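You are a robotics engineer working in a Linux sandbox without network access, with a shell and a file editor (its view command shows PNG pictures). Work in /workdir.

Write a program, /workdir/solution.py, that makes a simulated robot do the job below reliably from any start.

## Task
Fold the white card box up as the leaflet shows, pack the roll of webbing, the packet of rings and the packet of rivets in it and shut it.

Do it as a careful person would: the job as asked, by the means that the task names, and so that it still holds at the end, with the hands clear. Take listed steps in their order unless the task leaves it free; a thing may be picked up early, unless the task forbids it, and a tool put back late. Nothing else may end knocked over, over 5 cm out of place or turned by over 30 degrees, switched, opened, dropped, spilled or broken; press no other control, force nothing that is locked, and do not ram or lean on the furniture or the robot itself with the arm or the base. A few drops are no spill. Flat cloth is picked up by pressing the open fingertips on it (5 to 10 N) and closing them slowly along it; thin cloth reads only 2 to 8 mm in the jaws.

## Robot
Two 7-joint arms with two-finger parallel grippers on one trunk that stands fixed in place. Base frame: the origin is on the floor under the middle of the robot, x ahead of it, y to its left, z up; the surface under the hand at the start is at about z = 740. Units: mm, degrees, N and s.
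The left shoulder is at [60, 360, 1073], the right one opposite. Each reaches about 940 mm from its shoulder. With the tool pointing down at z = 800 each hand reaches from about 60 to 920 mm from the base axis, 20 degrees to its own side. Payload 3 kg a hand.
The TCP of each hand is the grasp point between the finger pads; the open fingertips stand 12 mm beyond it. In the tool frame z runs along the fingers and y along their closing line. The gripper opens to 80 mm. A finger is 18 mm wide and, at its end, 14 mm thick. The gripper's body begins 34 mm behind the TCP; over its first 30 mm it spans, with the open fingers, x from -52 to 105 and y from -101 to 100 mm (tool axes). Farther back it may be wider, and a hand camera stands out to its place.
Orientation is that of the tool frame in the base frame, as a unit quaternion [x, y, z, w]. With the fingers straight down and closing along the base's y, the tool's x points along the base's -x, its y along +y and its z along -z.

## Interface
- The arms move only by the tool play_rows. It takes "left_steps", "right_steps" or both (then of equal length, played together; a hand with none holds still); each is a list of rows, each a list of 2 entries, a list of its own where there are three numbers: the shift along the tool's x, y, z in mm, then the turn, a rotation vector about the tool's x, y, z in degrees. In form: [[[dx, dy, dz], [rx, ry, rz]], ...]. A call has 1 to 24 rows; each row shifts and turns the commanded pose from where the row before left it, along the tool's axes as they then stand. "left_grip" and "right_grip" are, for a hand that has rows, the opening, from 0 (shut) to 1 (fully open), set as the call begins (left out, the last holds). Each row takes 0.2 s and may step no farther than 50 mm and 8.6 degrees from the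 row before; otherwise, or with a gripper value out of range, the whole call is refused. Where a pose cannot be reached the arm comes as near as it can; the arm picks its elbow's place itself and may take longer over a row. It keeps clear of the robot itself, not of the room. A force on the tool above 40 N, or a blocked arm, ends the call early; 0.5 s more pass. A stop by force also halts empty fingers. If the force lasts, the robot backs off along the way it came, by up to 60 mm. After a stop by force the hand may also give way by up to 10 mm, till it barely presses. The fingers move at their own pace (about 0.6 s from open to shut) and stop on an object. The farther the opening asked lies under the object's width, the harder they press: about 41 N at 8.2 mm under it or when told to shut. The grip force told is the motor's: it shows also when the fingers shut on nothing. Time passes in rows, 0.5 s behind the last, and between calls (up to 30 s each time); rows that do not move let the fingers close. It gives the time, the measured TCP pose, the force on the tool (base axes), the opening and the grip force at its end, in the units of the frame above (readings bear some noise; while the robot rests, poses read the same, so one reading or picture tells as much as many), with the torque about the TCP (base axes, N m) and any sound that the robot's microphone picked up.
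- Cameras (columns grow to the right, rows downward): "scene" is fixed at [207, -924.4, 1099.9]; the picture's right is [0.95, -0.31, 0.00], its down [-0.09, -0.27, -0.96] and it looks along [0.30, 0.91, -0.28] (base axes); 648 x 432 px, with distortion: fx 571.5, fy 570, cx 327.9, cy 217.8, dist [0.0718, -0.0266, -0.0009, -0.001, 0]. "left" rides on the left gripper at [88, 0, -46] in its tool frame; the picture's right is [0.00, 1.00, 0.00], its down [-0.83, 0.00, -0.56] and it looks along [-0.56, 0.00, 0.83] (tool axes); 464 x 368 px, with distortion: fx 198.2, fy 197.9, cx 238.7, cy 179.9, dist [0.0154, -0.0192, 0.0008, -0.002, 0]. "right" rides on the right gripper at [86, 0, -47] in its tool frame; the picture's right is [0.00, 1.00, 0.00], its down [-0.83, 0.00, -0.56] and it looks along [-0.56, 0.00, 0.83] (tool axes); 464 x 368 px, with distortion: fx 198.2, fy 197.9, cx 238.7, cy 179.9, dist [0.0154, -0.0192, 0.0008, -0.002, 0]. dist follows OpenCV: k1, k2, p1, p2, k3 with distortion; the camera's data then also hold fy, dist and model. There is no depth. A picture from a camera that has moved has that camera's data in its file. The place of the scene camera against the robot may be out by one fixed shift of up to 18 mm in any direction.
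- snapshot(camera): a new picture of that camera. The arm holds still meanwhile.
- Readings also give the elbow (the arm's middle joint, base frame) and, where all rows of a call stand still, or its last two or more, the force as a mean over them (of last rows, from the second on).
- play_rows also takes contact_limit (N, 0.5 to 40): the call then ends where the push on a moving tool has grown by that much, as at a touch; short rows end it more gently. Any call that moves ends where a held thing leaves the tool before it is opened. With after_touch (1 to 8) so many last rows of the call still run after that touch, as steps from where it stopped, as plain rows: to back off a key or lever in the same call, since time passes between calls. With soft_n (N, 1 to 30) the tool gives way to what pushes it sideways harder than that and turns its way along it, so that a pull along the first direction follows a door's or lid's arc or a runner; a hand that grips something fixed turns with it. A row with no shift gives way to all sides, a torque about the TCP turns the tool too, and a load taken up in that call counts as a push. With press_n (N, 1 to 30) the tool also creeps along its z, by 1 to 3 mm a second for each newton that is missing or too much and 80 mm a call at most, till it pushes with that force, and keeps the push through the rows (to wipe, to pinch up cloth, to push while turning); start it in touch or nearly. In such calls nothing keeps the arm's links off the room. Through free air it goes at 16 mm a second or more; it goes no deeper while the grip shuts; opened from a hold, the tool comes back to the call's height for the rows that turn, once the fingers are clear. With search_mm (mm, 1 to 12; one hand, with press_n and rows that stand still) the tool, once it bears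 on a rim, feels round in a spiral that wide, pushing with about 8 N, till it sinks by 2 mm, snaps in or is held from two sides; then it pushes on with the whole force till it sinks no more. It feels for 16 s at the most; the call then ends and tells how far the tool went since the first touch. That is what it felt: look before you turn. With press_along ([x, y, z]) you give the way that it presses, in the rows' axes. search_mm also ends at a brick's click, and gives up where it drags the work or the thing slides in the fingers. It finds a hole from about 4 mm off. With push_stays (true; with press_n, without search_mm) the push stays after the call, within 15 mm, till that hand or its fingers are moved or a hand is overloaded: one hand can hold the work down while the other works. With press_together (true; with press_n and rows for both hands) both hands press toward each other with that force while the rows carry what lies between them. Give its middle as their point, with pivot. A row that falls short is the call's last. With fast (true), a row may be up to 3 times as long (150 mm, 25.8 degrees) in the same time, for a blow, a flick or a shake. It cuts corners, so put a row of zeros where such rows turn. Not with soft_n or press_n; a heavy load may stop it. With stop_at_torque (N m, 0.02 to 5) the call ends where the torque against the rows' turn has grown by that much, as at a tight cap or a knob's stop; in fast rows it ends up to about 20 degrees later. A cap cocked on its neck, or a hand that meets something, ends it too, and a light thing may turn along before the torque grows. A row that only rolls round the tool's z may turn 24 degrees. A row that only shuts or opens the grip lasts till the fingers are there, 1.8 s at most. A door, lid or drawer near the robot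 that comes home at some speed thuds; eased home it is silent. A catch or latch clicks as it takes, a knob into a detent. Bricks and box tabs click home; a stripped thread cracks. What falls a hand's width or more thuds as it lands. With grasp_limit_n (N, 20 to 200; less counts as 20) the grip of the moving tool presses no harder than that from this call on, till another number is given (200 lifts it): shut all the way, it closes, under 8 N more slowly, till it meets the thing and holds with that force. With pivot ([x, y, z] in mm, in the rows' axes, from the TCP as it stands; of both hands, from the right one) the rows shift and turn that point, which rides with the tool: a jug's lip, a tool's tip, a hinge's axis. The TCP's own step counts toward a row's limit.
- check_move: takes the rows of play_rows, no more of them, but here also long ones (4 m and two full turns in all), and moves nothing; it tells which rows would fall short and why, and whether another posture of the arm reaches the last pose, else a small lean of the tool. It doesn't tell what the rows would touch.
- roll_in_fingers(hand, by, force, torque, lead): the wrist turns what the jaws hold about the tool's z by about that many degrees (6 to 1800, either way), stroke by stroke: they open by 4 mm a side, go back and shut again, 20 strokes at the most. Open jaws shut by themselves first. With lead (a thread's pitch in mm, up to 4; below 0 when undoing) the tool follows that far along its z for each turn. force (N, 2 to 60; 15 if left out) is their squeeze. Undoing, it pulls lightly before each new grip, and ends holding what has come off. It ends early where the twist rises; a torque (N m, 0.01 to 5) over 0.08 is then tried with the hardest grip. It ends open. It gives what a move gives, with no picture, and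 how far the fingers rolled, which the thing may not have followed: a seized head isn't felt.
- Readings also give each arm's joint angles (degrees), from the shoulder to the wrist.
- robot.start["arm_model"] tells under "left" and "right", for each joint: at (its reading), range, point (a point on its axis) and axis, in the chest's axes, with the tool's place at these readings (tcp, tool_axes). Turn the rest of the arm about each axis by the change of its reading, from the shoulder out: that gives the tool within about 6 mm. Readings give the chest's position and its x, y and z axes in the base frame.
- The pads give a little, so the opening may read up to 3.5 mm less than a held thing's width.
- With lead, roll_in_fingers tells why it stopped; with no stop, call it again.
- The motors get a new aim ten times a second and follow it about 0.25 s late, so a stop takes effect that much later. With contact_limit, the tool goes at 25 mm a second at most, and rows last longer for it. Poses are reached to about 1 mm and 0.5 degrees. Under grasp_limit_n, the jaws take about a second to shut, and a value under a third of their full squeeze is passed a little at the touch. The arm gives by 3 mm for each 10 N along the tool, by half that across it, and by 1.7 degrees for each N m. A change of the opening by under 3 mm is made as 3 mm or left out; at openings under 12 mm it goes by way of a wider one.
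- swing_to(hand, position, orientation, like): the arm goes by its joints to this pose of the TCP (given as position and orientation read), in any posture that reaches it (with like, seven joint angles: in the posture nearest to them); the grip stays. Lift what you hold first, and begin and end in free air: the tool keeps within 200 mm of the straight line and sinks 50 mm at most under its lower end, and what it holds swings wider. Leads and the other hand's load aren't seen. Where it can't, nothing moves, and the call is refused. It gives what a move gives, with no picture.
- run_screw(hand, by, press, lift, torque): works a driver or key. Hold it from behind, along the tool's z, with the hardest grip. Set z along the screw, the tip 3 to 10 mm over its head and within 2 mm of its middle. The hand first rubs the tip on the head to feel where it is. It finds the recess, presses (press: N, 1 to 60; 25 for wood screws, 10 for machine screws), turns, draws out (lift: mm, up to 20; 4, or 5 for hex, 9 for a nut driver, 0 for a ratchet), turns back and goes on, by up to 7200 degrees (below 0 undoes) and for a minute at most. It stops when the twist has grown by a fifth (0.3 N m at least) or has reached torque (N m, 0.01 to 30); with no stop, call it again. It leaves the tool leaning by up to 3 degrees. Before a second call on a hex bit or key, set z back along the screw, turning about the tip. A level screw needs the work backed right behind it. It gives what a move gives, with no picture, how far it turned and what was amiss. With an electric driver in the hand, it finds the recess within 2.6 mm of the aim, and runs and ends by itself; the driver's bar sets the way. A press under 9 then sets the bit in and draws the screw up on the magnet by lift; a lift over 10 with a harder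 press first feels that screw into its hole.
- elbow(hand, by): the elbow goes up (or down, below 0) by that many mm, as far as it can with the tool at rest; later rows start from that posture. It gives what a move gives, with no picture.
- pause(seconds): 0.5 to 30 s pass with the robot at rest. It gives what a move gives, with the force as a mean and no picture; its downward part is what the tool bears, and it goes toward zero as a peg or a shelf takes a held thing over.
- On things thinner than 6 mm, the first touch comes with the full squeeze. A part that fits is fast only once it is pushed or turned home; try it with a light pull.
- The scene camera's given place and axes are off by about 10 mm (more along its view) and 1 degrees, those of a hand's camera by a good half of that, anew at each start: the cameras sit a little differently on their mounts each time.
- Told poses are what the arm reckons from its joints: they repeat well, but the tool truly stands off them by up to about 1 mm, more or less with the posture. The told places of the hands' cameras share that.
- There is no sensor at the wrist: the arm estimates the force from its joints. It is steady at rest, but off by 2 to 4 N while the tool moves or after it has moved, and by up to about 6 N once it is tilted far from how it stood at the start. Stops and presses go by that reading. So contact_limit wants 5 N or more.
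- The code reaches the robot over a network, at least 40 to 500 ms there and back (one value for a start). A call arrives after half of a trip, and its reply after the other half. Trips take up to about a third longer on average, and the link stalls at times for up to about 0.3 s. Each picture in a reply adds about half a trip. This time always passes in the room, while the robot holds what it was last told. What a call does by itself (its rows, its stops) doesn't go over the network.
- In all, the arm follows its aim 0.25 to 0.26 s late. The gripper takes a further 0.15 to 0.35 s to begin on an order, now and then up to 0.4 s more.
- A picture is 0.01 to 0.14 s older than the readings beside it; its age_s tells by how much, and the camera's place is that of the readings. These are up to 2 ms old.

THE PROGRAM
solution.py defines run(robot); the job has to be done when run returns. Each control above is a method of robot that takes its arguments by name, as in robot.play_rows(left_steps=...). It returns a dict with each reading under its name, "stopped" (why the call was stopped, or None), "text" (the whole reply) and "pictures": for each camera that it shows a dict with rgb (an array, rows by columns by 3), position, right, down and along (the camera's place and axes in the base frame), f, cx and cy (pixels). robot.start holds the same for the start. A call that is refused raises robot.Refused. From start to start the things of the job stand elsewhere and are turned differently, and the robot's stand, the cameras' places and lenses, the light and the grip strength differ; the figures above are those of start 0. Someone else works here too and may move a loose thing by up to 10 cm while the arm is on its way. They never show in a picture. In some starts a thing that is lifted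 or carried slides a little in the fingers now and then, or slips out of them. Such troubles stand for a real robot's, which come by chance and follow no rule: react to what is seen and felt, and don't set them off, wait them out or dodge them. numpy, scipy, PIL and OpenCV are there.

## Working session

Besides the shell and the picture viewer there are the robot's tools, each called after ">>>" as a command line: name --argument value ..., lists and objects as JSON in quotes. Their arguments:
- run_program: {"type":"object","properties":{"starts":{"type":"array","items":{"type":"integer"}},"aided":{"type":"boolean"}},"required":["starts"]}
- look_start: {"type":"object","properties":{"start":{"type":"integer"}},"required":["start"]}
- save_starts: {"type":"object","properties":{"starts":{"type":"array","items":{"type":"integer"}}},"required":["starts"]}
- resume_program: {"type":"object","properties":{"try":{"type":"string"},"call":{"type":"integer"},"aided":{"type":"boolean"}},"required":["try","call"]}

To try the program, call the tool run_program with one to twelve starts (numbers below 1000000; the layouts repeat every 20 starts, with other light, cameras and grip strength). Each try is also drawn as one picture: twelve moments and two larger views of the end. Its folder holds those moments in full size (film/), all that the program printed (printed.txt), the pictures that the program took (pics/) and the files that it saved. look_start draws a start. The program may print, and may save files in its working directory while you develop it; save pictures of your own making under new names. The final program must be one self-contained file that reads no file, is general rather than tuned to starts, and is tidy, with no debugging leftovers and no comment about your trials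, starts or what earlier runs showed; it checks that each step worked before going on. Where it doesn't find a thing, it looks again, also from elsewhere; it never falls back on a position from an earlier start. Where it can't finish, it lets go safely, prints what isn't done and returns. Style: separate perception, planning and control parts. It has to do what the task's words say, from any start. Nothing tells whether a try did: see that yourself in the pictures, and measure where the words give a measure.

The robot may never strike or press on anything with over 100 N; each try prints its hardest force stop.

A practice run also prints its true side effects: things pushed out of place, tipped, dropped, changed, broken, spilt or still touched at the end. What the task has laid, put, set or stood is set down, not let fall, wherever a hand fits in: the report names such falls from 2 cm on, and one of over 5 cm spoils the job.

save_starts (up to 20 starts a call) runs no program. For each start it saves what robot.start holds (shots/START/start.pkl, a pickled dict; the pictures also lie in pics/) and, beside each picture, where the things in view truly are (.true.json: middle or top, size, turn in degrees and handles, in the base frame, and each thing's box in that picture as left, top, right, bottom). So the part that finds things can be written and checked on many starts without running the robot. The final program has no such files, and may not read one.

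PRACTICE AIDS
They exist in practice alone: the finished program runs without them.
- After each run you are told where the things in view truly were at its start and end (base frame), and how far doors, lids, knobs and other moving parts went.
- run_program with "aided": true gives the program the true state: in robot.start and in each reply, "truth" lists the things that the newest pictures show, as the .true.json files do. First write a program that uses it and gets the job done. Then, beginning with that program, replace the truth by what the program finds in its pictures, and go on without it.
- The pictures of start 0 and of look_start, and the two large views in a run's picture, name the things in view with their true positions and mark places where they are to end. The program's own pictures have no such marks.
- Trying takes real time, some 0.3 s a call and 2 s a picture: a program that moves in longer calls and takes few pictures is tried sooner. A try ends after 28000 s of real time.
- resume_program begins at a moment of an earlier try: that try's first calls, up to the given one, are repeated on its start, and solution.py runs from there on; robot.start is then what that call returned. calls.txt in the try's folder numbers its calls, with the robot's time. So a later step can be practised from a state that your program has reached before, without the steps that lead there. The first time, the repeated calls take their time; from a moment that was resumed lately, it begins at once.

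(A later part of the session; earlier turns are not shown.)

```bash
cd /workdir && cat src/d_plan.py
```

```text
# ======================================================================================
# Planning: where to work
# ======================================================================================

TRAVEL_HEIGHT, VIEW_HEIGHT = 110.0, 250.0
SURVEY_XS = (430, 630, 330, 530)
WORK_Y, WORK_YAW = -105.0, -10.0


def rectangle(x, y):
    return np.array([(x[0], y[0]), (x[1], y[0]), (x[1], y[1]), (x[0], y[1])], float)


# In the box's frame: where card or fingers come down to the table, and where the hands' bodies pass.
FINGER_ZONE = (rectangle((-180, 180), (-170, 300)), rectangle((-95, 95), (-205, 350)), rectangle((-22, 22), (-300, 385)))
HAND_ZONE = (rectangle((-250, 252), (-70, 25)), rectangle((-240, 240), (170, 250)), rectangle((-205, 205), (-200, 330)),
             rectangle((-110, 110), (-350, 450)))
NEAR_SIDE_ZONE = rectangle((-260, 150), (-140, 140))
BLANK_OUTLINE = np.vstack([panel.outline for panel in PANELS.values()])


def rim_points(polygon, spacing=12.0):
    return np.vstack([np.linspace(a, b, int(np.linalg.norm(b - a) / spacing) + 2)
                      for a, b in zip(polygon, np.roll(polygon, -1, axis=0))])


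class Site:
    """The free room on the table, from the first pictures: whatever is not wood, blank or goods is in the way."""

    def __init__(self, views, box, sightings):
        self.map = TableMap(views)
        wood = ndimage.binary_opening(self.map.wood, np.ones((3, 3)))
        labels, _ = ndimage.label(ndimage.binary_dilation(wood, iterations=3))
        wood &= labels == np.bincount(labels[wood]).argmax()
        seen = self.map.points[wood][:, :2]
        table = self.map.footprint([np.vstack([seen, seen + [600, 0]])])
        movable = self.grown([c for c in box.slabs().values()], 12) | self.grown([s.corners() for s in sightings], 28)
        clutter = ndimage.binary_erosion(table, iterations=3, border_value=1) & ~self.map.wood & ~movable
        clutter = ndimage.binary_opening(clutter, np.ones((3, 3)))
        self._room = self.signed_distance(clutter)
        self._support = -self.signed_distance(table)

    def signed_distance(self, mask):
        if not mask.any():
            return np.full(mask.shape, 1e3)
        return self.map.CELL * (ndimage.distance_transform_edt(~mask) - ndimage.distance_transform_edt(mask))

    def grown(self, bodies, margin):
        return self.signed_distance(self.map.footprint(bodies)) < margin

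    def _value(self, image, points):
        cells = self.map.cells(points)
        return ndimage.map_coordinates(image, [cells[..., 1], cells[..., 0]], order=1, mode="nearest")

    def room(self, points):
        """Distance to the nearest thing that must stay where it is."""
        return self._value(self._room, points)

    def support(self, points):
        """Distance in from the table's edge."""
        return self._value(self._support, points)

    def distance_to(self, bodies, points):
        return self._value(self.signed_distance(self.map.footprint(bodies)), points)


def choose_workplace(site):
    """Where both arms reach the whole blank, its base lies on the table and the hands have room."""
    hands = np.vstack([rim_points(zone) for zone in HAND_ZONE])
    body = rectangle((-SIDE_HINGE, SIDE_HINGE), (FRONT_HINGE, FLAP_HINGE))

    def cost(frame):
        room = site.room(frame.to_work(hands)).min()
        support = site.support(frame.to_work(body)).min()
        return (max(0, 25 - room) ** 2 + 0.5 * max(0, 30 - support) ** 2 + 0.3 * max(0, 70 - support)
                + 0.1 * abs(frame.x - 480) + 0.5 * abs(frame.y - WORK_Y) + 3 * abs(frame.yaw - WORK_YAW))

    return min((Frame(x, WORK_Y + dy, WORK_YAW + turn) for x in range(340, 720, 5) for dy in (-15, 0, 15)
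                for turn in (-5, 0, 5)), key=cost)


def choose_first_place(site, start):
    """The nearest place at which both hands can fold the blank's near side without turning it."""
    def cost(frame):
        room = min(site.room(frame.to_work(rim_points(NEAR_SIDE_ZONE))).min(), site.room(frame.to_work(BLANK_OUTLINE)).min() + 10)
        support = site.support(frame.to_work([(-135, -15), (-135, 15)])).min()
        shortfall = max(0, 15 - room) + max(0, -support) + max(0, abs(frame.y) - 115) + max(0, abs(frame.x - 530) - 170)
        return 5 * shortfall + np.linalg.norm(frame.origin - start.origin)

    return min((replace(start, x=start.x + dx, y=start.y + dy) for dx in range(-100, 101, 10) for dy in range(-250, 251, 10)),
               key=cost)


def plan_drag(site, start, goal):
    """The blank's places on the way to the goal, bowed toward the robot where it would brush something."""
    def way(bow):
        return [Frame(start.x + t * (goal.x - start.x) - bow * sin(180 * t), start.y + t * (goal.y - start.y),
                      start.yaw + t * (goal.yaw - start.yaw)) for t in np.linspace(0, 1, 9)]

    def room(frames):
        return min(site.room(frame.to_work(BLANK_OUTLINE)).min() for frame in frames[1:])

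    return max((way(bow) for bow in (0, 15, 30, 45)), key=lambda frames: min(room(frames), 15))


def needed_ground(frames, workplace):
    """What must be free of loose things for drawing the blank along these places and for folding it."""
    return ([frame.to_work(BLANK_OUTLINE) for frame in frames] + [frames[-1].to_work(rectangle((-180, 0), (-70, 70)))]
            + [workplace.to_work(zone) for zone in FINGER_ZONE])


def in_the_way(site, sighting, ground):
    return site.distance_to(ground, rim_points(sighting.corners()[:, :2])).min() < 8


def hand_for(place):
    return LEFT if place.y > 0 else RIGHT


def choose_parking(site, sighting, ground, neighbours):
    """The nearest spot that is out of the way and leaves room for the hand."""
    spots = site.map.points[::2, ::2].reshape(-1, 3)
    radius = sighting.goods.radius
    shortfall = (np.maximum(0, radius + 25 - site.distance_to(ground, spots))
                 + np.maximum(0, radius + 45 - site.distance_to(neighbours, spots))
                 + np.maximum(0, 125 - site.room(spots)) * 0.5 + np.maximum(0, radius + 25 - site.room(spots))
                 + np.maximum(0, radius + 15 - site.support(spots))
                 + np.maximum(0, np.linalg.norm(spots[:, :2] - SHOULDER[hand_for(sighting.frame)], axis=1) - 680)
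                 + np.maximum(0, 290 - spots[:, 0]))
    return spots[np.argmin(20 * shortfall + np.linalg.norm(spots - sighting.frame.origin, axis=1))]


def within_walls(box, sighting):
    return bool((abs(box.frame.to_local(sighting.frame.origin)[:2]) < [SIDE_HINGE, BACK_HINGE]).all())


def well_packed(box, sighting):
    """Whether the thing lies in the box, under the lid's height and clear of where the flap and the wings go."""
    x, y, z = box.frame.to_local(sighting.corners()).T
    return abs(x).max() < 82 and y.min() > -69 and y.max() < 86 and z.max() < 47


# ======================================================================================
# Planning: poses and paths of the hands
# ======================================================================================

def outward(hand):
    return 1 if hand == LEFT else -1


def view_pose(place, turn, height, lean=18.0):
    """The pose whose camera stands over a place and looks nearly straight down."""
    direction = heading(turn)
    return Frame().pose(np.r_[np.asarray(place)[:2] - 72 * direction, height], turn, -lean * direction)


def rest_pose(hand, frame):
    return Frame().pose([np.clip(frame.x - 20, 420, 520), 360 * outward(hand), 200], 180)


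def pressing(hand, pose, depth):
    """The aim that presses down from a pose with some 2.4 N for each millimetre of depth.

    The arm gives aslant, along the line to its shoulder; aiming the same way keeps the tips from skidding.
    """
    return shifted(pose, depth * np.r_[0.28 * unit(SHOULDER[hand] - pose[:2]), -1])


@dataclass(frozen=True)
class Prop:
    """Fingertips that hold the card down, in the box's frame; `edge` is the line across the tips that bears."""
    place: tuple
    turn: float
    lean: tuple = (0, 0)
    gap: float = 70.0
    edge: float = 0.0
    level: float = CARD
    depth: float = 7.5
    brace: tuple = (0, 0)

    def over(self, frame, height):
        return frame.pose([*self.place, self.level + height], self.turn, self.lean, TIP + [self.edge, 0, 0])

    def aim(self, hand, frame):
        return pressing(hand, shifted(self.over(frame, 0.2), frame.axes @ [*self.brace, 0]), self.depth)


DRAG_PROP = Prop((0, 0), 180, depth=6.5)


def wall_grip(hand, frame):
    """The fingers astride the near side wall."""
    return frame.pose([-SIDE_HINGE - 1, 0, 28], 180 - 90 * outward(hand))


GRASP_TIP_HEIGHT = 9.0


def finger_spots(frame, goods, opening):
    """Outlines of the two fingers beside a thing that is held across its width."""
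    return [frame.to_work(rectangle((-10, 10), (s * opening / 2, s * (opening / 2 + 20)))) for s in (-1, 1)]


def plan_grasp(site, hand, sighting, obstacles):
    """The wrist's turn for taking a thing across its width with the fingers clear of its neighbours."""
    opening = min(WIDE_OPEN, sighting.goods.width + 24)
    yaws = range(0, 360, 15) if sighting.goods.round else (sighting.frame.yaw, sighting.frame.yaw + 180)

    def cost(turn):
        frame = replace(sighting.frame, yaw=turn)
        fingers = np.vstack(finger_spots(frame, sighting.goods, opening))
        body = frame.to_work([(0, -101), (0, 101), (105, 0)])
        return (10 * max(0, 8 - min(site.distance_to(obstacles, fingers).min(), site.room(fingers).min()))
                + max(0, 10 - site.room(body).min()) + 0.1 * abs(turn - 180 + 30 * outward(hand)))

    return min((turn_for(hand, yaw) for yaw in yaws), key=cost), opening


def plan_carry(site, start, goal, obstacles, radius):
    """The way from over one pose to over another: low above the bare table, high above things, and on the robot's side."""
    corner = (start + goal) / 2
    corner[0] = min(start[0], goal[0])
    way = densify([[start, corner, goal]], 15, 8)[0]
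    near = np.minimum(site.distance_to(obstacles, way), site.room(way)) < radius + 12
    lifts = ndimage.maximum_filter1d(np.where(near, WALL_TOP + 12, 15), 3)
    return [shifted(pose, [0, 0, lift]) for pose, lift in zip([start, *way], [lifts[0], *lifts])]


# ======================================================================================
# Planning: the folds
# ======================================================================================
# Card springs back to some 0.6 of the angle that it was bent to, so each crease is bent far over.

@dataclass(frozen=True)
class Crease:
    """How a flat panel is raised.  `hinge` lies in the box's frame, with x out over the panel."""
    name: str
    hand: str
    hinge: Frame
    depth: float
    holder: Prop
    bite_turn: float = -90.0
    bite_to: float = 57.0
    stroke_at: float = 0.0
    stroke_lean: float = 0.0
    peak: float = 0.0
    dwell: float = 0.0
    rest: tuple = (0.0, 0.0)

    def swapped(self):
        """The mirror image of this fold, in which the hands change parts."""
        (x, y), hinge = self.holder.place, self.hinge
        return replace(self, hand=other(self.hand), hinge=Frame(hinge.x, -hinge.y, 360 - hinge.yaw),
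                       holder=replace(self.holder, place=(x, -y), turn=360 - self.holder.turn),
                       bite_turn=-self.bite_turn, stroke_at=-self.stroke_at, stroke_lean=-self.stroke_lean)


def lateral_crease(sign, name, hinge, depth, holder_y, stroke_at, peak, dwell, rest):
    """A panel on the far or near side; the hands lean apart so that the forearms pass each other."""
    far = sign == FAR
    holder = Prop((-42 * sign, holder_y), 180 if far else 360, (-10 * sign, 0), brace=(1.3 * sign, 0), edge=9)
    return Crease(part(sign, name), RIGHT if far else LEFT, Frame(sign * hinge[0], hinge[1], 360 if far else 180), depth,
                  holder, stroke_at=stroke_at, stroke_lean=-12, peak=peak, dwell=dwell, rest=rest)


FAR_SIDE, NEAR_SIDE = (lateral_crease(sign, "side", (SIDE_HINGE, -12 * sign), 51.1, 30 * sign, -38, 166, 20, (81, 100))
                       for sign in (FAR, NEAR))
WINGS = [lateral_crease(sign, "wing", (WING_HINGE, 230 - 10 * sign), 42.6, 218 + 23 * sign, -14, 167, 0, (86, 100))
         for sign in (FAR, NEAR)]
FLAP = Crease("flap", LEFT, Frame(0, FLAP_HINGE, 90), TUCK_DEPTH, Prop((0, 165), 270), bite_turn=90, peak=148, rest=(72, 85))
INNER_WALL = Crease("inner wall", RIGHT, Frame(0, -141, 270), 53.6, Prop((0, 121), 90, (0, 10), edge=9), bite_to=68)
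BITE, BITE_GIVE, BITE_BELOW = 7.0, 1.2, 15.0


def bite_pose(crease, hinge, reach, z):
    """The shut fingers' back toward the hinge, with its lowest edge at this reach and height."""
    return hinge.pose([reach, 0, z], crease.bite_turn, (-3, 0), [0, -FINGER_THICKNESS * sin(crease.bite_turn), TIP[2]])


def plan_bite(crease, hinge):
    """Friction on its edge lifts the flat panel while the finger aims along an arc inside that edge."""
    radius, top = crease.depth - BITE, crease.bite_to
    arc = [bite_pose(crease, hinge, *(radius * heading(a) + 0.5 * heading(a - 90) + [-BITE_GIVE, CARD / 2]))
           for a in np.arange(3, top + 1, 3)]
    clear = crease.depth * sin(top) + 8
    return arc, [bite_pose(crease, hinge, reach, clear) for reach in (crease.depth * cos(top) + 3, crease.depth + 8)]


def plan_stroke(crease, hinge, angle, peak):
    """The fingers' side gets behind the raised panel and lays it over.  Gives the way in, over and out."""
    def pose(reach, z, lean=0.0):
        aside = crease.stroke_lean * np.clip((z - 3) / 25, 0, 1)
        return hinge.pose([reach, crease.stroke_at, z], 0, (lean, aside), [-FINGER_WIDTH / 2, 0, TIP[2]])

    depth, first = crease.depth + 0.5, np.clip(angle - 15, 25, 70)

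    def height(a):
        return max(3, CARD / 2 + depth * sin(a) - np.interp(a, [25, 50, 90], [19, 16, 11]))

    way_in = [pose(depth * cos(first) + 13, z) for z in (depth + 12, height(first))]
    over = [pose(depth * cos(first) + 3, height(first))]
    over += [pose((depth - 2) * cos(a) + CARD / 2 * sin(a), height(a)) for a in np.arange(first, 90, 5)]
    over += [pose(*((depth - 11) * heading(a) + CARD / 2 * heading(a - 90) + [0, CARD / 2]), min(8, (a - 90) / 4))
             for a in [*np.arange(90, peak, 5), peak, peak, peak]]
    return way_in, over, over[-3::-3][1:5] + [pose(depth / 2, depth + 10)]


FRONT, BACK = -1, 1
EAR_HAND = {FRONT: RIGHT, BACK: LEFT}
EAR_HOLDER = {FRONT: Prop((0, 190), 90, (0, 12), edge=9), BACK: Prop((0, -165), 270, (0, -12), edge=9)}
EAR_PEAK, EAR_REST = 160.0, (82.0, 105.0)


def ear_name(sign, end):
    return part(sign, "front ear" if end == FRONT else "back ear")


def plan_ear(frame, sign, end, peak):
    """One finger of the open hand sweeps the ear in and goes back with it as it springs.  Gives the way in and the sweep."""
    hinge = np.array([sign * (SIDE_HINGE + 1), end * EAR_HINGE])

    def pose(angle, z=6.5):
        def along(a):
            return np.array([-sign * sin(a), end * cos(a)])

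        wrist = np.clip(angle, 0, 90)
        standoff = CARD / 2 + FINGER_WIDTH / 2 * cos(angle - wrist) + FINGER_THICKNESS / 2 * abs(sin(angle - wrist))
        finger = hinge + 40 * along(angle) + standoff * along(angle - 90)
        place = finger - (WIDE_OPEN + FINGER_THICKNESS) / 2 * along(wrist)
        return frame.pose([*place, z], 180 - 90 * end + sign * end * (wrist - 90))

    way_in = [shifted(pose(-30, TRAVEL_HEIGHT), frame.axes @ [0, 40 * end, 0]), pose(-30, 80), pose(-30)]
    sweep = [*np.arange(-20, 0, 10), *np.arange(0, 91, 7.5), *np.arange(100, peak, 8), peak, peak, peak,
             *np.arange(peak - 10, 78, -8)]
    return way_in, [pose(a) for a in sweep] + [pose(78, 80)]


FRONT_CREASES = ("front wall", "rim", "inner wall")
FRONT_STATES = ((0, 0, 0), (0, 3, 10), (0, 5, 23), (0, 50, 5), (8, 8, 35), (22, 9, 38), (38, 10, 45), (48, 12, 62), (52, 25, 72),
                (52, 40, 74), (90, 80, 100))


class FrontRoll:
    """Rolling the inner wall over the ears with one finger, the other finger staying outside the front wall."""
    GAP = 56.0
    # The opening, how far inside the wall the inner pad stands, and its height.
    PINCH = ((46, 19, 46), (36, 19.5, 43), (27, 20, 40), (21, 19.6, 37), (16, 14.6, 33), (11, 9.6, 31), (5, 7.1, 29))

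    def __init__(self, inner_hinge):
        self.frame = inner_hinge.carry(Frame(INNER_WALL.hinge.y - FRONT_HINGE))

    def pose(self, place, gap, thickness=0.0):
        return self.frame.pose([place[0], 0, place[1]], -90, point=[0, gap / 2 + thickness, TIP[2]])

    @staticmethod
    def on_inner_wall(front, total, along):
        """A point on its outer face when the front wall and the inner wall stand at these angles to the table."""
        rim = front + np.interp(total - front, [0, 45, 65, 115, 140], [0, 10, 16, 18, 28])
        return (WALL_DEPTH * heading(front) + RIM_DEPTH * heading(rim) + along * heading(total)
                + CARD / 2 * heading(total - 90) + [0, CARD / 2])

    def raising(self):
        edge = WALL_DEPTH + RIM_DEPTH + INNER_DEPTH
        places = [(edge + 10, 70), (edge + 10, 3), (edge - 3, 3)]
        places += [self.on_inner_wall(*stage) + [4.3, -14]
                   for stage in ((0, 30, 46.5), (0, 42, 46.5), (4, 56, 46.5), (14, 74, 50), (28, 92, 50))]
        return [self.pose(place, self.GAP, FINGER_THICKNESS) for place in places]

    def rolling(self):
        by_back = [self.pose(self.on_inner_wall(front, total, 37), self.GAP, FINGER_THICKNESS)
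                   for front, total in ((42, 108), (53, 128), (63, 148), (70, 166), (75, 180))]
        return by_back + [self.pose(self.on_inner_wall(front, total, 24), self.GAP) for front, total in ((79, 195), (83, 210))]

    def catching(self):
        """For a wall that has sprung back half way: down on the inner wall, and in with both walls."""
        return [self.pose(place, self.GAP) for place in ((8, 100), (8, 68), (6, 52), (-10, 47), (-22, 45))]

    def pinching(self):
        return [(self.pose((-inside, z), max(gap, 8.5)), gap) for gap, inside, z in self.PINCH]

    def astride(self, depth):
        """The fingers on both sides of the double wall, and the palm aimed `depth` under its rim."""
        return pressing(RIGHT, self.frame.pose([-4.5, 0, 12], -90), depth)


LID_CREASES = ("back wall", "lid")
LID_STATES = ((0, 0), (8, 1), (19, 2), (30, 8), (40, 18), (47, 30), (50, 42), (56, 52), (68, 62), (80, 72), (87, 80), (88, 92))
RIM_HOLDER = Prop((0, -88), 270, (0, -35), gap=76, edge=5, level=50.5, depth=5.5)


class LidWay:
    """One hand lifts the lid by its flap, gets behind it and lays it over; the other tucks the flap in."""
    # Back wall, lid, how far from the lid's crease the finger bears, and the finger's lean.
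    RAISING = ((50, 32, 140, 30), (55, 38, 100, 30), (72, 38, 90, 20), (88, 38, 88, 12), (91, 45, 88, 12), (91, 52, 89, 12))

    def __init__(self, frame):
        self.frame = frame

    @staticmethod
    def on_lid(back, lid, along, out=0.0):
        total = back + lid
        return WALL_DEPTH * heading(back) + along * heading(total) + out * heading(total - 90) + [BACK_HINGE, CARD / 2]

    def flap_grip(self, angle, reach=17.0):
        direction = 88 + 0.85 * angle
        return self.frame.pose([0, *(self.on_lid(angle, 0, LID_DEPTH) + reach * heading(direction))], 180, (0, 90 - direction))

    def finger(self, place, lean):
        return self.frame.pose([0, *place], 90, (0, lean), TIP - [FINGER_WIDTH / 2, 0, 0])

    def pushing(self, back, lid, along, lean=12):
        heel = FINGER_WIDTH * max(0, sin(back + lid + lean - 180))
        return self.finger(self.on_lid(back, lid, along, CARD / 2 + heel), lean)

    def raising(self, back, lid):
        """From above to behind the lid as it stands, and on till it leans over the box."""
        def under_edge(back, lid, along):
            return self.finger(self.on_lid(back, lid, along) - 22 * heading(60), 30)

        total = back + lid
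        way = [under_edge(*stage) for stage in ((17, 0, 195), (17, 0, 175), (20, 0, 160), (32, 12, 163), (40, 22, 163))
               if stage[0] + stage[1] > total - 45 or stage[0] == 40]
        return [at_height(way[0], 240), *way, *(self.pushing(*stage) for stage in self.RAISING)]

    def lowering(self, start, end):
        return [self.pushing(90, lid, 90 + (lid - 52) / 5) for lid in np.linspace(start, end, 6)[1:]]

    def tucking(self, y):
        """The leading edges of the open fingertips, a little over the rim."""
        return self.frame.pose([0, y, 70], 270, (0, -30), TIP - [FINGER_WIDTH / 2, 0, 0])
```

```bash
cd /workdir && cat src/e_control.py dev/harness.py dev/dl.py dev/d1.py dev/d2.py dev/sub.py dev/pt.py dev/t5.py dev/lg.sh dev/vw.py
```

```text
# ======================================================================================
# Control
# ======================================================================================

class Stopped(Trouble):
    """A move ended early; `rest` holds, for each hand, the poses that it did not reach."""

    def __init__(self, reason, rest):
        super().__init__(reason)
        self.rest = rest


class Rig:
    """The two arms and their cameras, in the work frame."""

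    def __init__(self, robot):
        self.robot = robot
        self.reply = robot.start
        self.mirror = 1
        self.mounts = {hand: np.zeros(7) for hand in HANDS}
        self.aim = {hand: np.r_[0, 0, 0, 180.0, 0, 0] for hand in HANDS}
        self.bearing_down = {}
        self.inexact = set()
        self.clicks = 0
        if "left_position" in self.reply:
            self._lose_aim(HANDS)

    # ---- readings

    def arm(self, hand):
        return hand if self.mirror > 0 else other(hand)

    @property
    def flip(self):
        return np.diag([1.0, self.mirror, 1.0])

    def reading(self, hand, name):
        return self.reply[f"{self.arm(hand)}_{name}"]

    def measured(self, hand):
        place = self.flip @ self.reading(hand, "position") - [0, 0, TABLE_Z]
        axes = self.flip @ Rotation.from_quat(self.reading(hand, "orientation")).as_matrix() @ self.flip
        back = -axes[:, 2]
        slant = np.hypot(*back[:2])
        lean = back[:2] / max(slant, 1e-9) * np.degrees(np.arctan2(slant, back[2]))
        turn = bearing(rotation([-lean[1], lean[0], 0]).T @ axes[:, 0])
        return np.r_[place, self.aim[hand][3] + wrap(turn - self.aim[hand][3]), lean]

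    def lag(self, hand):
        """How far the hand stands off its aim: the arm is a spring, so this tells what it meets."""
        return (self.measured(hand) - self.aim[hand])[:3]

    def load(self, hand):
        return self.reading(hand, "wrist_force")[2]

    def gap(self, hand):
        return self.reading(hand, "finger_gap")

    def holds_something(self, hand):
        return self.gap(hand) > 10 and self.reading(hand, "gripper_force") > 10

    def lowest_tip(self, hand):
        pose = self.measured(hand)
        return min(tool_point(pose, np.array([x, y, 12.0]))[2] for x in (-9, 9) for y in (-14, 14))

    def look(self, hand):
        arm = self.arm(hand)
        picture = self._ask(self.robot.snapshot, camera=arm)["pictures"][arm]
        return View(picture, self.measured(hand), self.gap(hand), self.mirror, self.mounts[arm])

    def mirror_frame(self):
        self.mirror = -self.mirror
        self.aim = {hand: self.aim[other(hand)] * [1, -1, 1, -1, 1, -1] + [0, 0, 0, 360, 0, 0] for hand in HANDS}
        self.inexact = {other(hand) for hand in self.inexact}

    # ---- moving

    def _lose_aim(self, hands):
        self.inexact |= set(hands)
        for hand in hands:
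            self.aim[hand] = self.measured(hand)

    def _ask(self, method, **arguments):
        try:
            reply = method(**arguments)
        except self.robot.Refused as refusal:
            raise Trouble(f"refused: {refusal}") from refusal
        self.clicks += sum(line.count("click") for line in reply["text"].splitlines() if "heard" in line)
        return reply

    def _call(self, method, **arguments):
        self.reply = self._ask(method, **arguments)

    def wait(self, seconds):
        if seconds:
            self._call(self.robot.pause, seconds=seconds)

    def _swing(self, hand, like):
        pose = self.aim[hand]
        self._call(self.robot.swing_to, hand=self.arm(hand), like=[float(angle) for angle in like],
                   position=(self.flip @ pose[:3] + [0, 0, TABLE_Z]).tolist(),
                   orientation=Rotation.from_matrix(self.flip @ attitude(pose) @ self.flip).as_quat().tolist())
        self.inexact.discard(hand)

    def fix_aim(self, hand):
        """Rows are relative; after a stop, tell the arm its pose outright so that both agree on it."""
        if hand in self.inexact:
            self._swing(hand, self.reading(hand, "joint angles"))

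    def straighten(self, hand):
        """An elbow that has wandered sideways would bring the forearms together: stand it upright again."""
        joints = self.reading(hand, "joint angles")
        if abs(joints[4]) > 8:
            note('straighten', hand, np.round(joints))
            self._swing(hand, [0, joints[1], 0, joints[3], 0, joints[5], 0])
            note('   ->', np.round(self.reading(hand, "joint angles")))

    def _rows(self, start, poses):
        rows = []
        for pose in poses:
            axes = attitude(start)
            turn = Rotation.from_matrix(self.flip @ axes.T @ attitude(pose) @ self.flip).as_rotvec(degrees=True)
            rows.append([(self.flip @ axes.T @ (pose - start)[:3]).tolist(), turn.tolist()])
            start = pose
        return rows

    def play(self, ways, gaps=None, mm=40.0, degrees=8.3, **options):
        """Take the hands through their poses together; raises Stopped where that ends early."""
        dense = densify([[self.aim[hand], *way] for hand, way in ways.items()], mm, degrees)
        ways = dict(zip(ways, dense))
        for first in range(0, dense.shape[1], 24):
            arguments = dict(options)
            for hand, way in ways.items():
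                arguments[self.arm(hand) + "_steps"] = self._rows(self.aim[hand], way[first:first + 24])
                if (gaps or {}).get(hand) is not None:
                    arguments[self.arm(hand) + "_grip"] = float(np.clip(gaps[hand] / WIDE_OPEN, 0, 1))
            self._call(self.robot.play_rows, **arguments)
            for hand, way in ways.items():
                self.aim[hand] = way[first:first + 24][-1]
            short = re.search(r".*short by.*", self.reply["text"])
            if self.reply["stopped"] or short:
                reason = str(self.reply["stopped"] or short.group())
                self._lose_aim(HANDS if self.reply["stopped"] else ways)
                row = re.search(r"row (\d+)", reason)
                done = first + (int(row.group(1)) - 1 if row else 0)
                raise Stopped(reason, {hand: way[done:] for hand, way in ways.items()})

    def move(self, hand, way, gap=None, **options):
        self.play({hand: way}, {hand: gap}, **options)

    def grip(self, hand, gap, rows=5, **options):
        self.move(hand, [self.aim[hand]] * rows, gap, **options)

    def work(self, hand, way, gap=None, **options):
        """A move in touch with the card.  A jolt stops and slackens both arms: press anew and go on."""
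        for _ in range(2):
            try:
                return self.move(hand, way, gap, **options)
            except Stopped as stop:
                way = stop.rest[hand]
                holder = other(hand)
                if holder in self.bearing_down:
                    self.move(holder, [self.bearing_down[holder]], mm=2)
        return self.move(hand, way, gap, **options)

    def touch(self, hand, way, force, gap=None):
        """Move gently till something is met; tells whether it was."""
        try:
            self.move(hand, way, gap, mm=3, contact_limit=force)
        except Stopped:
            return True
        return False

    def travel(self, hand, goal, gap=None, height=TRAVEL_HEIGHT):
        """Up, across and down to a pose."""
        if hand in self.inexact:
            self.move(hand, [at_height(self.aim[hand], max(height, self.aim[hand][2]))])
            self.fix_aim(hand)
        start = self.aim[hand]
        if gap is not None or not np.allclose(start, goal, atol=0.01):
            self.move(hand, [at_height(start, max(height, start[2])), at_height(goal, max(height, goal[2])), goal], gap)

    def bear_down(self, hand, prop, frame):
        """Press the fingertips on the card and leave them there."""
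        self.travel(hand, prop.over(frame, 6), prop.gap)
        self.bearing_down[hand] = prop.aim(hand, frame)
        self.work(hand, [prop.over(frame, 0.5), self.bearing_down[hand]], mm=2)
        if not 0.25 * prop.depth < self.lag(hand)[2] < prop.depth + 5:
            raise Trouble("the fingers do not bear on the card")

    def let_up(self, hand):
        """Back out along the fingers."""
        self.bearing_down.pop(hand, None)
        return shifted(self.aim[hand], -14 * attitude(self.aim[hand])[:, 2])

    def lift_off(self, hand):
        clear = self.let_up(hand)
        if self.aim[hand][2] < TRAVEL_HEIGHT - 1:
            self.work(hand, [clear, at_height(clear, max(TRAVEL_HEIGHT, clear[2]))])


# ---- development harness
import pickle, time
np.set_printoptions(precision=1, suppress=True, linewidth=200)
AB={'ls':'side','rs':'side','lfe':'front ear','rfe':'front ear','lbe':'back ear','rbe':'back ear','llw':'wing','rlw':'wing','fw':'front wall','wt':'rim','iw':'inner wall','bw':'back wall','l':'lid','lf':'flap'}
class Spy:
    def __init__(s,robot): s.r=robot; s.start=robot.start; s.Refused=robot.Refused; s.n=0; s.T={}; s.fresh={}; s.pic=None; s.note(robot.start); s.log=open('log.txt','w'); s.old={}
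    def note(s,rep):
        t=rep.get('truth')
        if t:
            s.fresh={x['name']:x for x in (t.get('things',t) if isinstance(t,dict) else t)}; s.T.update(s.fresh)
    def __getattr__(s,k):
        def call(**a):
            rep=getattr(s.r,k)(**a); s.n+=1; s.note(rep)
            if k=='snapshot': s.pic=rep['pictures'][a['camera']]
            if rep.get('stopped') and 'contact_limit' not in a or 'short by' in rep['text']:
                import traceback; st=[f.name for f in traceback.extract_stack() if f.name not in('call','_call','_ask','play','move','<lambda>','persist','<module>','run','run_path','_run_code','_run_module_code','_run_module_as_main')]
                m=re.search(r'.*short by.*',rep['text']); say(f'[{s.n}] STOP',st[-3:],str(rep['stopped'] or m.group())[:140])
            for l in rep['text'].splitlines():
                if 'leant' in l or 'thud' in l: say(f'[{s.n}]',l)
            return rep
        return call
def say(*a):
    print(*a)
def note(*a):
    print(f'[{SPY.n}]',*a,file=SPY.log,flush=True)
def truth_angles(m):
    out={}
    for n,t in SPY.fresh.items():
        if n.startswith('white card box ') and 'now' in t:
            ab=''.join(w[0] for w in n[15:].split()); name=AB[ab]
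            if name in('side','front ear','back ear','wing'): name=part((1 if ab[0]=='r' else -1)*m,name)
            out[name]=t['now']
    return out
def truth_frame(m):
    t=SPY.fresh.get('white card box')
    return t and Frame(t['centre'][0],t['centre'][1]*m,wrap(t['yaw']*m,180))
def short(d): return ' '.join(''.join(w[0] for w in k.split())+{'flap':'p','wing':'g'}.get(k.split()[-1],'')+f'={v:.0f}' for k,v in d.items())
def peek(tag=''):
    SPY.snapshot(camera='scene'); a={k:round(v) for k,v in truth_angles(JOB.rig.mirror).items()}; f=truth_frame(JOB.rig.mirror)
    note('  peek',tag,short({k:v for k,v in a.items() if SPY.old.get(k,0)!=v}),f and f'box {f.x:.0f} {f.y:.0f} {f.yaw:.0f}',*[f'{h[0]} lag{JOB.rig.lag(h)} F{np.array(JOB.rig.reading(h,"wrist_force"))}' for h in HANDS if JOB.rig.aim[h][2]<100]); SPY.old.update(a)
_look=Rig.look
def look(s,hand):
    v=_look(s,hand); a=s.arm(hand)
    pickle.dump(dict(pic=SPY.pic,pose=s.measured(hand),gap=s.gap(hand),mirror=s.mirror,arm=a,mount=s.mounts[a].copy(),truth=SPY.fresh,angles=truth_angles(s.mirror),
                     box=JOB.box and (JOB.box.frame.x,JOB.box.frame.y,JOB.box.frame.yaw,JOB.box.angles)),open(f'v{SPY.n:03d}.pkl','wb'))
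    return v
Rig.look=look
_inspect=Job.inspect
def inspect(s,*a,**k):
    v=_inspect(s,*a,**k); f=s.box.frame; t=truth_frame(s.rig.mirror); A=truth_angles(s.rig.mirror); SPY.old.update({k:round(v) for k,v in A.items()})
    note(f'inspect t={s.rig.reply["time"]:.0f} box {f.x:.1f} {f.y:.1f} {f.yaw:.1f}',t and f'err {f.x-t.x:.1f} {f.y-t.y:.1f} {f.yaw-t.yaw:.1f}','| est',short(s.box.angles),'| true',short({k:v for k,v in A.items() if abs(v)>1.5}))
    if s.box.angle('flap')>60: note('    goods',*[f'{g.name[-6:]} {s.box.frame.to_local(p.frame.origin)[:2]} {wrap(p.frame.yaw-f.yaw,180):.0f} h{p.goods.height} m{p.misfit:.1f}' for g,p in s.places.items()])
    checkpoint(s); return v
Job.inspect=inspect
def checkpoint(s):
    pickle.dump(dict(mirror=s.rig.mirror,mounts=s.rig.mounts,aim=s.rig.aim,box=(s.box.frame.x,s.box.frame.y,s.box.frame.yaw,s.box.angles),
        loose={GOODS.index(g):(v.frame.x,v.frame.y,v.frame.yaw) for g,v in s.places.items()},
        site=s.site and (s.site._room.clip(-120,250).astype(np.float16),s.site._support.clip(-120,250).astype(np.float16))),open(f'c{SPY.n:03d}.pkl','wb'))
def begin(robot):
    global SPY,JOB
    SPY=Spy(robot); JOB=j=Job(SPY)
    if 'STATE' in globals():
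        import base64,zlib; c=pickle.loads(zlib.decompress(base64.b64decode(STATE))); SPY.n=c['n']
        j.rig.mirror=c['mirror']; j.rig.mounts=c['mounts']; j.rig.aim=c['aim']; j.rig.inexact=set(); j.box=Box(Frame(*c['box'][:3]),c['box'][3])
        j.places={GOODS[i]:Sighting(GOODS[i],Frame(*v),1) for i,v in c['loose'].items()}
        j.site=Site.__new__(Site); j.site.map=TableMap([]); j.site._room,j.site._support=[x.astype(float) for x in c['site']]; j.workplace=choose_workplace(j.site)
        if 'left_position' not in robot.start: j.rig.reply=robot.pause(seconds=.5); SPY.n+=1
    return j
def fine(tag=''):
    rig=JOB.rig; SPY.snapshot(camera='scene'); a=truth_angles(rig.mirror); f,r,i=[a.get(k,np.nan) for k in('front wall','rim','inner wall')]
    t=51*heading(f)+7*heading(f+r)+53*heading(f+r+i); b=SPY.fresh.get('white card box',{})
    note(f'{tag:14s} fw {f:.1f} r {r:.1f} iw {i:.1f} tab {-t[0]:.1f} {t[1]+1.4:.1f} s {a.get("near side",0):.0f} {a.get("far side",0):.0f} tilt {b.get("tilt")} gap {rig.gap(RIGHT)} g {rig.reading(RIGHT,"gripper_force")} clicks {rig.clicks}',
         *[f'{h[0]} lag{rig.lag(h)} F{np.array(rig.reading(h,"wrist_force"))}' for h in HANDS if rig.aim[h][2]<100])
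def run(robot):
    j=begin(robot)
    try:
        j.survey(); checkpoint(j); f=j.box.frame
        note('found',np.array([f.x,f.y,f.yaw]),j.workplace)
        j.draw_in_blank()
        j.fold(NEAR_SIDE.swapped() if j.box.frame.yaw>0 else NEAR_SIDE)
        j.settle(); j.fold(FAR_SIDE)
        for e in (FRONT,BACK): j.fold_ears(e)
        j.fold_front()
        for c in WINGS+[FLAP]: j.fold(c)
    except (GiveUp,Trouble) as e: say('END',type(e).__name__,e)
def run(robot):
    j=begin(robot); rig=j.rig
    try:
        for g in GOODS: j.pack(g)
        j.shut()
    except (GiveUp,Trouble) as e: say('END',type(e).__name__,e)
def sub(f,a,b,n=1):
    s=open(f).read(); assert s.count(a)>=1,(f,a); open(f,'w').write(s.replace(a,b) if n==0 else s.replace(a,b,n))
def between(f,a,b,new):
    s=open(f).read(); i=s.index(a); k=s.index(b,i+1) if b else len(s); open(f,'w').write(s[:i]+new+s[k:])
A,B,V,P,C,J,G=['/workdir/src/'+n+'.py' for n in('a_base','b_model','c_percept','d_plan','e_control','f_job','g_run')]
import pickle,sys,time,json,numpy as np
np.set_printoptions(precision=2,suppress=True,linewidth=200)
def load(*names):
    ns={'__name__':'sol'}; import types; m=types.ModuleType('sol'); sys.modules['sol']=m
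    exec(compile(''.join(open(f'/workdir/src/{n}.py').read() for n in names),'sol','exec'),m.__dict__); return m
S=load('a_base','b_model','c_percept')
from scipy.spatial.transform import Rotation as Rot
def pose_of(rep,k,m=1):
    M=np.diag([1.,m,1]); p=M@np.array(rep[k+'_position'],float)-[0,0,740]; R=M@Rot.from_quat(rep[k+'_orientation']).as_matrix()@M
    u=-R[:,2]; t=np.hypot(*u[:2]); l=u[:2]/max(t,1e-9)*np.degrees(np.arctan2(t,u[2]))
    x=S.rotation([-l[1],l[0],0]).T@R[:,0]; return np.r_[p,S.bearing(x),l]
def view(f,mounts,m=1):
    p,t,rep=pickle.load(open(f,'rb'))
    if 'left_position' not in rep:
        n=f.split('/')[-1][:-4]; k='left' if n[0]=='l' or n[1]=='L' else 'right'
        R=np.array([p['right'],p['down'],p['along']]).T@np.array([[0,1,0],[-.828,0,-.561],[-.561,0,.828]])
        rep={k+'_position':p['position']-R@[86,0,-46],k+'_orientation':Rot.from_matrix(R).as_quat(),k+'_finger_gap':80 if n in('l1','r1','cL0','cF0') else 0}
    else: k=min(('left','right'),key=lambda k:np.linalg.norm(np.array(rep[k+'_position'])-p['position']))
    v=S.View(p,pose_of(rep,k,m),rep[k+'_finger_gap'],m,mounts[k]); v.truth={x['name']:x for x in (t.get('things',t) if isinstance(t,dict) else t or [])}; return v
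def draw(v,box=None,sc=2,reach=3):
    import cv2
    im=v.rgb.copy(); im[~v.usable]*=.5; im=cv2.resize(im.astype(np.uint8),None,fx=sc,fy=sc,interpolation=cv2.INTER_CUBIC)
    if box:
        for c in box.slabs().values(): cv2.polylines(im,[(((v.project(c[1])+.5)*sc-.5)*16).astype(np.int32)],True,(0,120,255),1,cv2.LINE_AA,4)
        for p in S.match_outline(v,box,reach).found: cv2.circle(im,tuple(((p+.5)*sc-.5).round().astype(int)),1,(255,0,0),-1)
    return im
def save(ims,cols,name='a'):
    from PIL import Image
    h,w=ims[0].shape[:2]; G=np.zeros((h*((len(ims)+cols-1)//cols),w*cols,3),np.uint8)
    for k,i in enumerate(ims): G[k//cols*h:k//cols*h+i.shape[0],k%cols*w:k%cols*w+i.shape[1]]=i
    Image.fromarray(G).save(f'/workdir/view/{name}.png')
def vload(f):
    d=pickle.load(open(f,'rb')); v=S.View(d['pic'],d['pose'],d['gap'],d['mirror'],d['mount']); v.d=d
    v.box=d['box'] and S.Box(S.Frame(*d['box'][:3]),d['box'][3]); v.true=d['angles']; return v
from pt import *
bad=[];E=[]
for i in range(20):
    s=pickle.load(open(f'../shots/{i}/start.pkl','rb')); T={}
    for c in('scene','left','right'):
        d=json.load(open(f'../shots/{i}/pics/000_{c}.true.json')); d=d['things'] if isinstance(d,dict) else d
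        for x in d: T[x['name']]=x; T[x['name'],c]=x
    for k in('left','right'):
        v=S.View(s['pictures'][k],pose_of(s,k),80,1,np.zeros(7))
        for g in S.GOODS:
            f=S.find_goods(v,g); t=T[g.name]
            px=v.project(S.Frame(*t['centre'][:2],t['yaw']).to_work(g.corners())); vis=all(S.sample(v.usable,px+o,0).all() for o in([5,5],[-5,5],[0,-5]))
            if f:
                e=np.hypot(f.frame.x-t['centre'][0],f.frame.y-t['centre'][1]); E.append((e,f.misfit))
                if e>15 or f.goods.height!=20: bad.append((i,k,g.name,round(e),round(f.misfit,1),f.goods.height))
            elif vis: bad.append((i,k,g.name,'missed'))
print(len(E),np.percentile(E,[50,90,100],axis=0),bad)
#!/bin/bash
cd /workdir; for d in $(ls -d runs/* | tail -${1:-1}); do echo "== $d"; grep -v -e straighten -e '  ->' $d/log.txt; done
import sys,pickle,numpy as np
from PIL import Image
# usage: vw.py out scale cols file[:x0,y0,x1,y1] ...
out,sc,cols=sys.argv[1],float(sys.argv[2]),int(sys.argv[3]); ims=[]
for a in sys.argv[4:]:
    f,*c=a.split(':')
    im=Image.fromarray(pickle.load(open(f,'rb'))[0]['rgb']) if f.endswith('.pkl') else Image.open(f).convert('RGB')
    if c: im=im.crop(tuple(map(int,c[0].split(','))))
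    ims.append(im.resize((int(im.width*sc),int(im.height*sc)),Image.LANCZOS))
W=max(i.width for i in ims);H=max(i.height for i in ims)
G=Image.new('RGB',(W*cols,H*((len(ims)+cols-1)//cols)))
for k,i in enumerate(ims): G.paste(i,(k%cols*W,k//cols*H))
G.save('/workdir/view/'+out+'.png')
```

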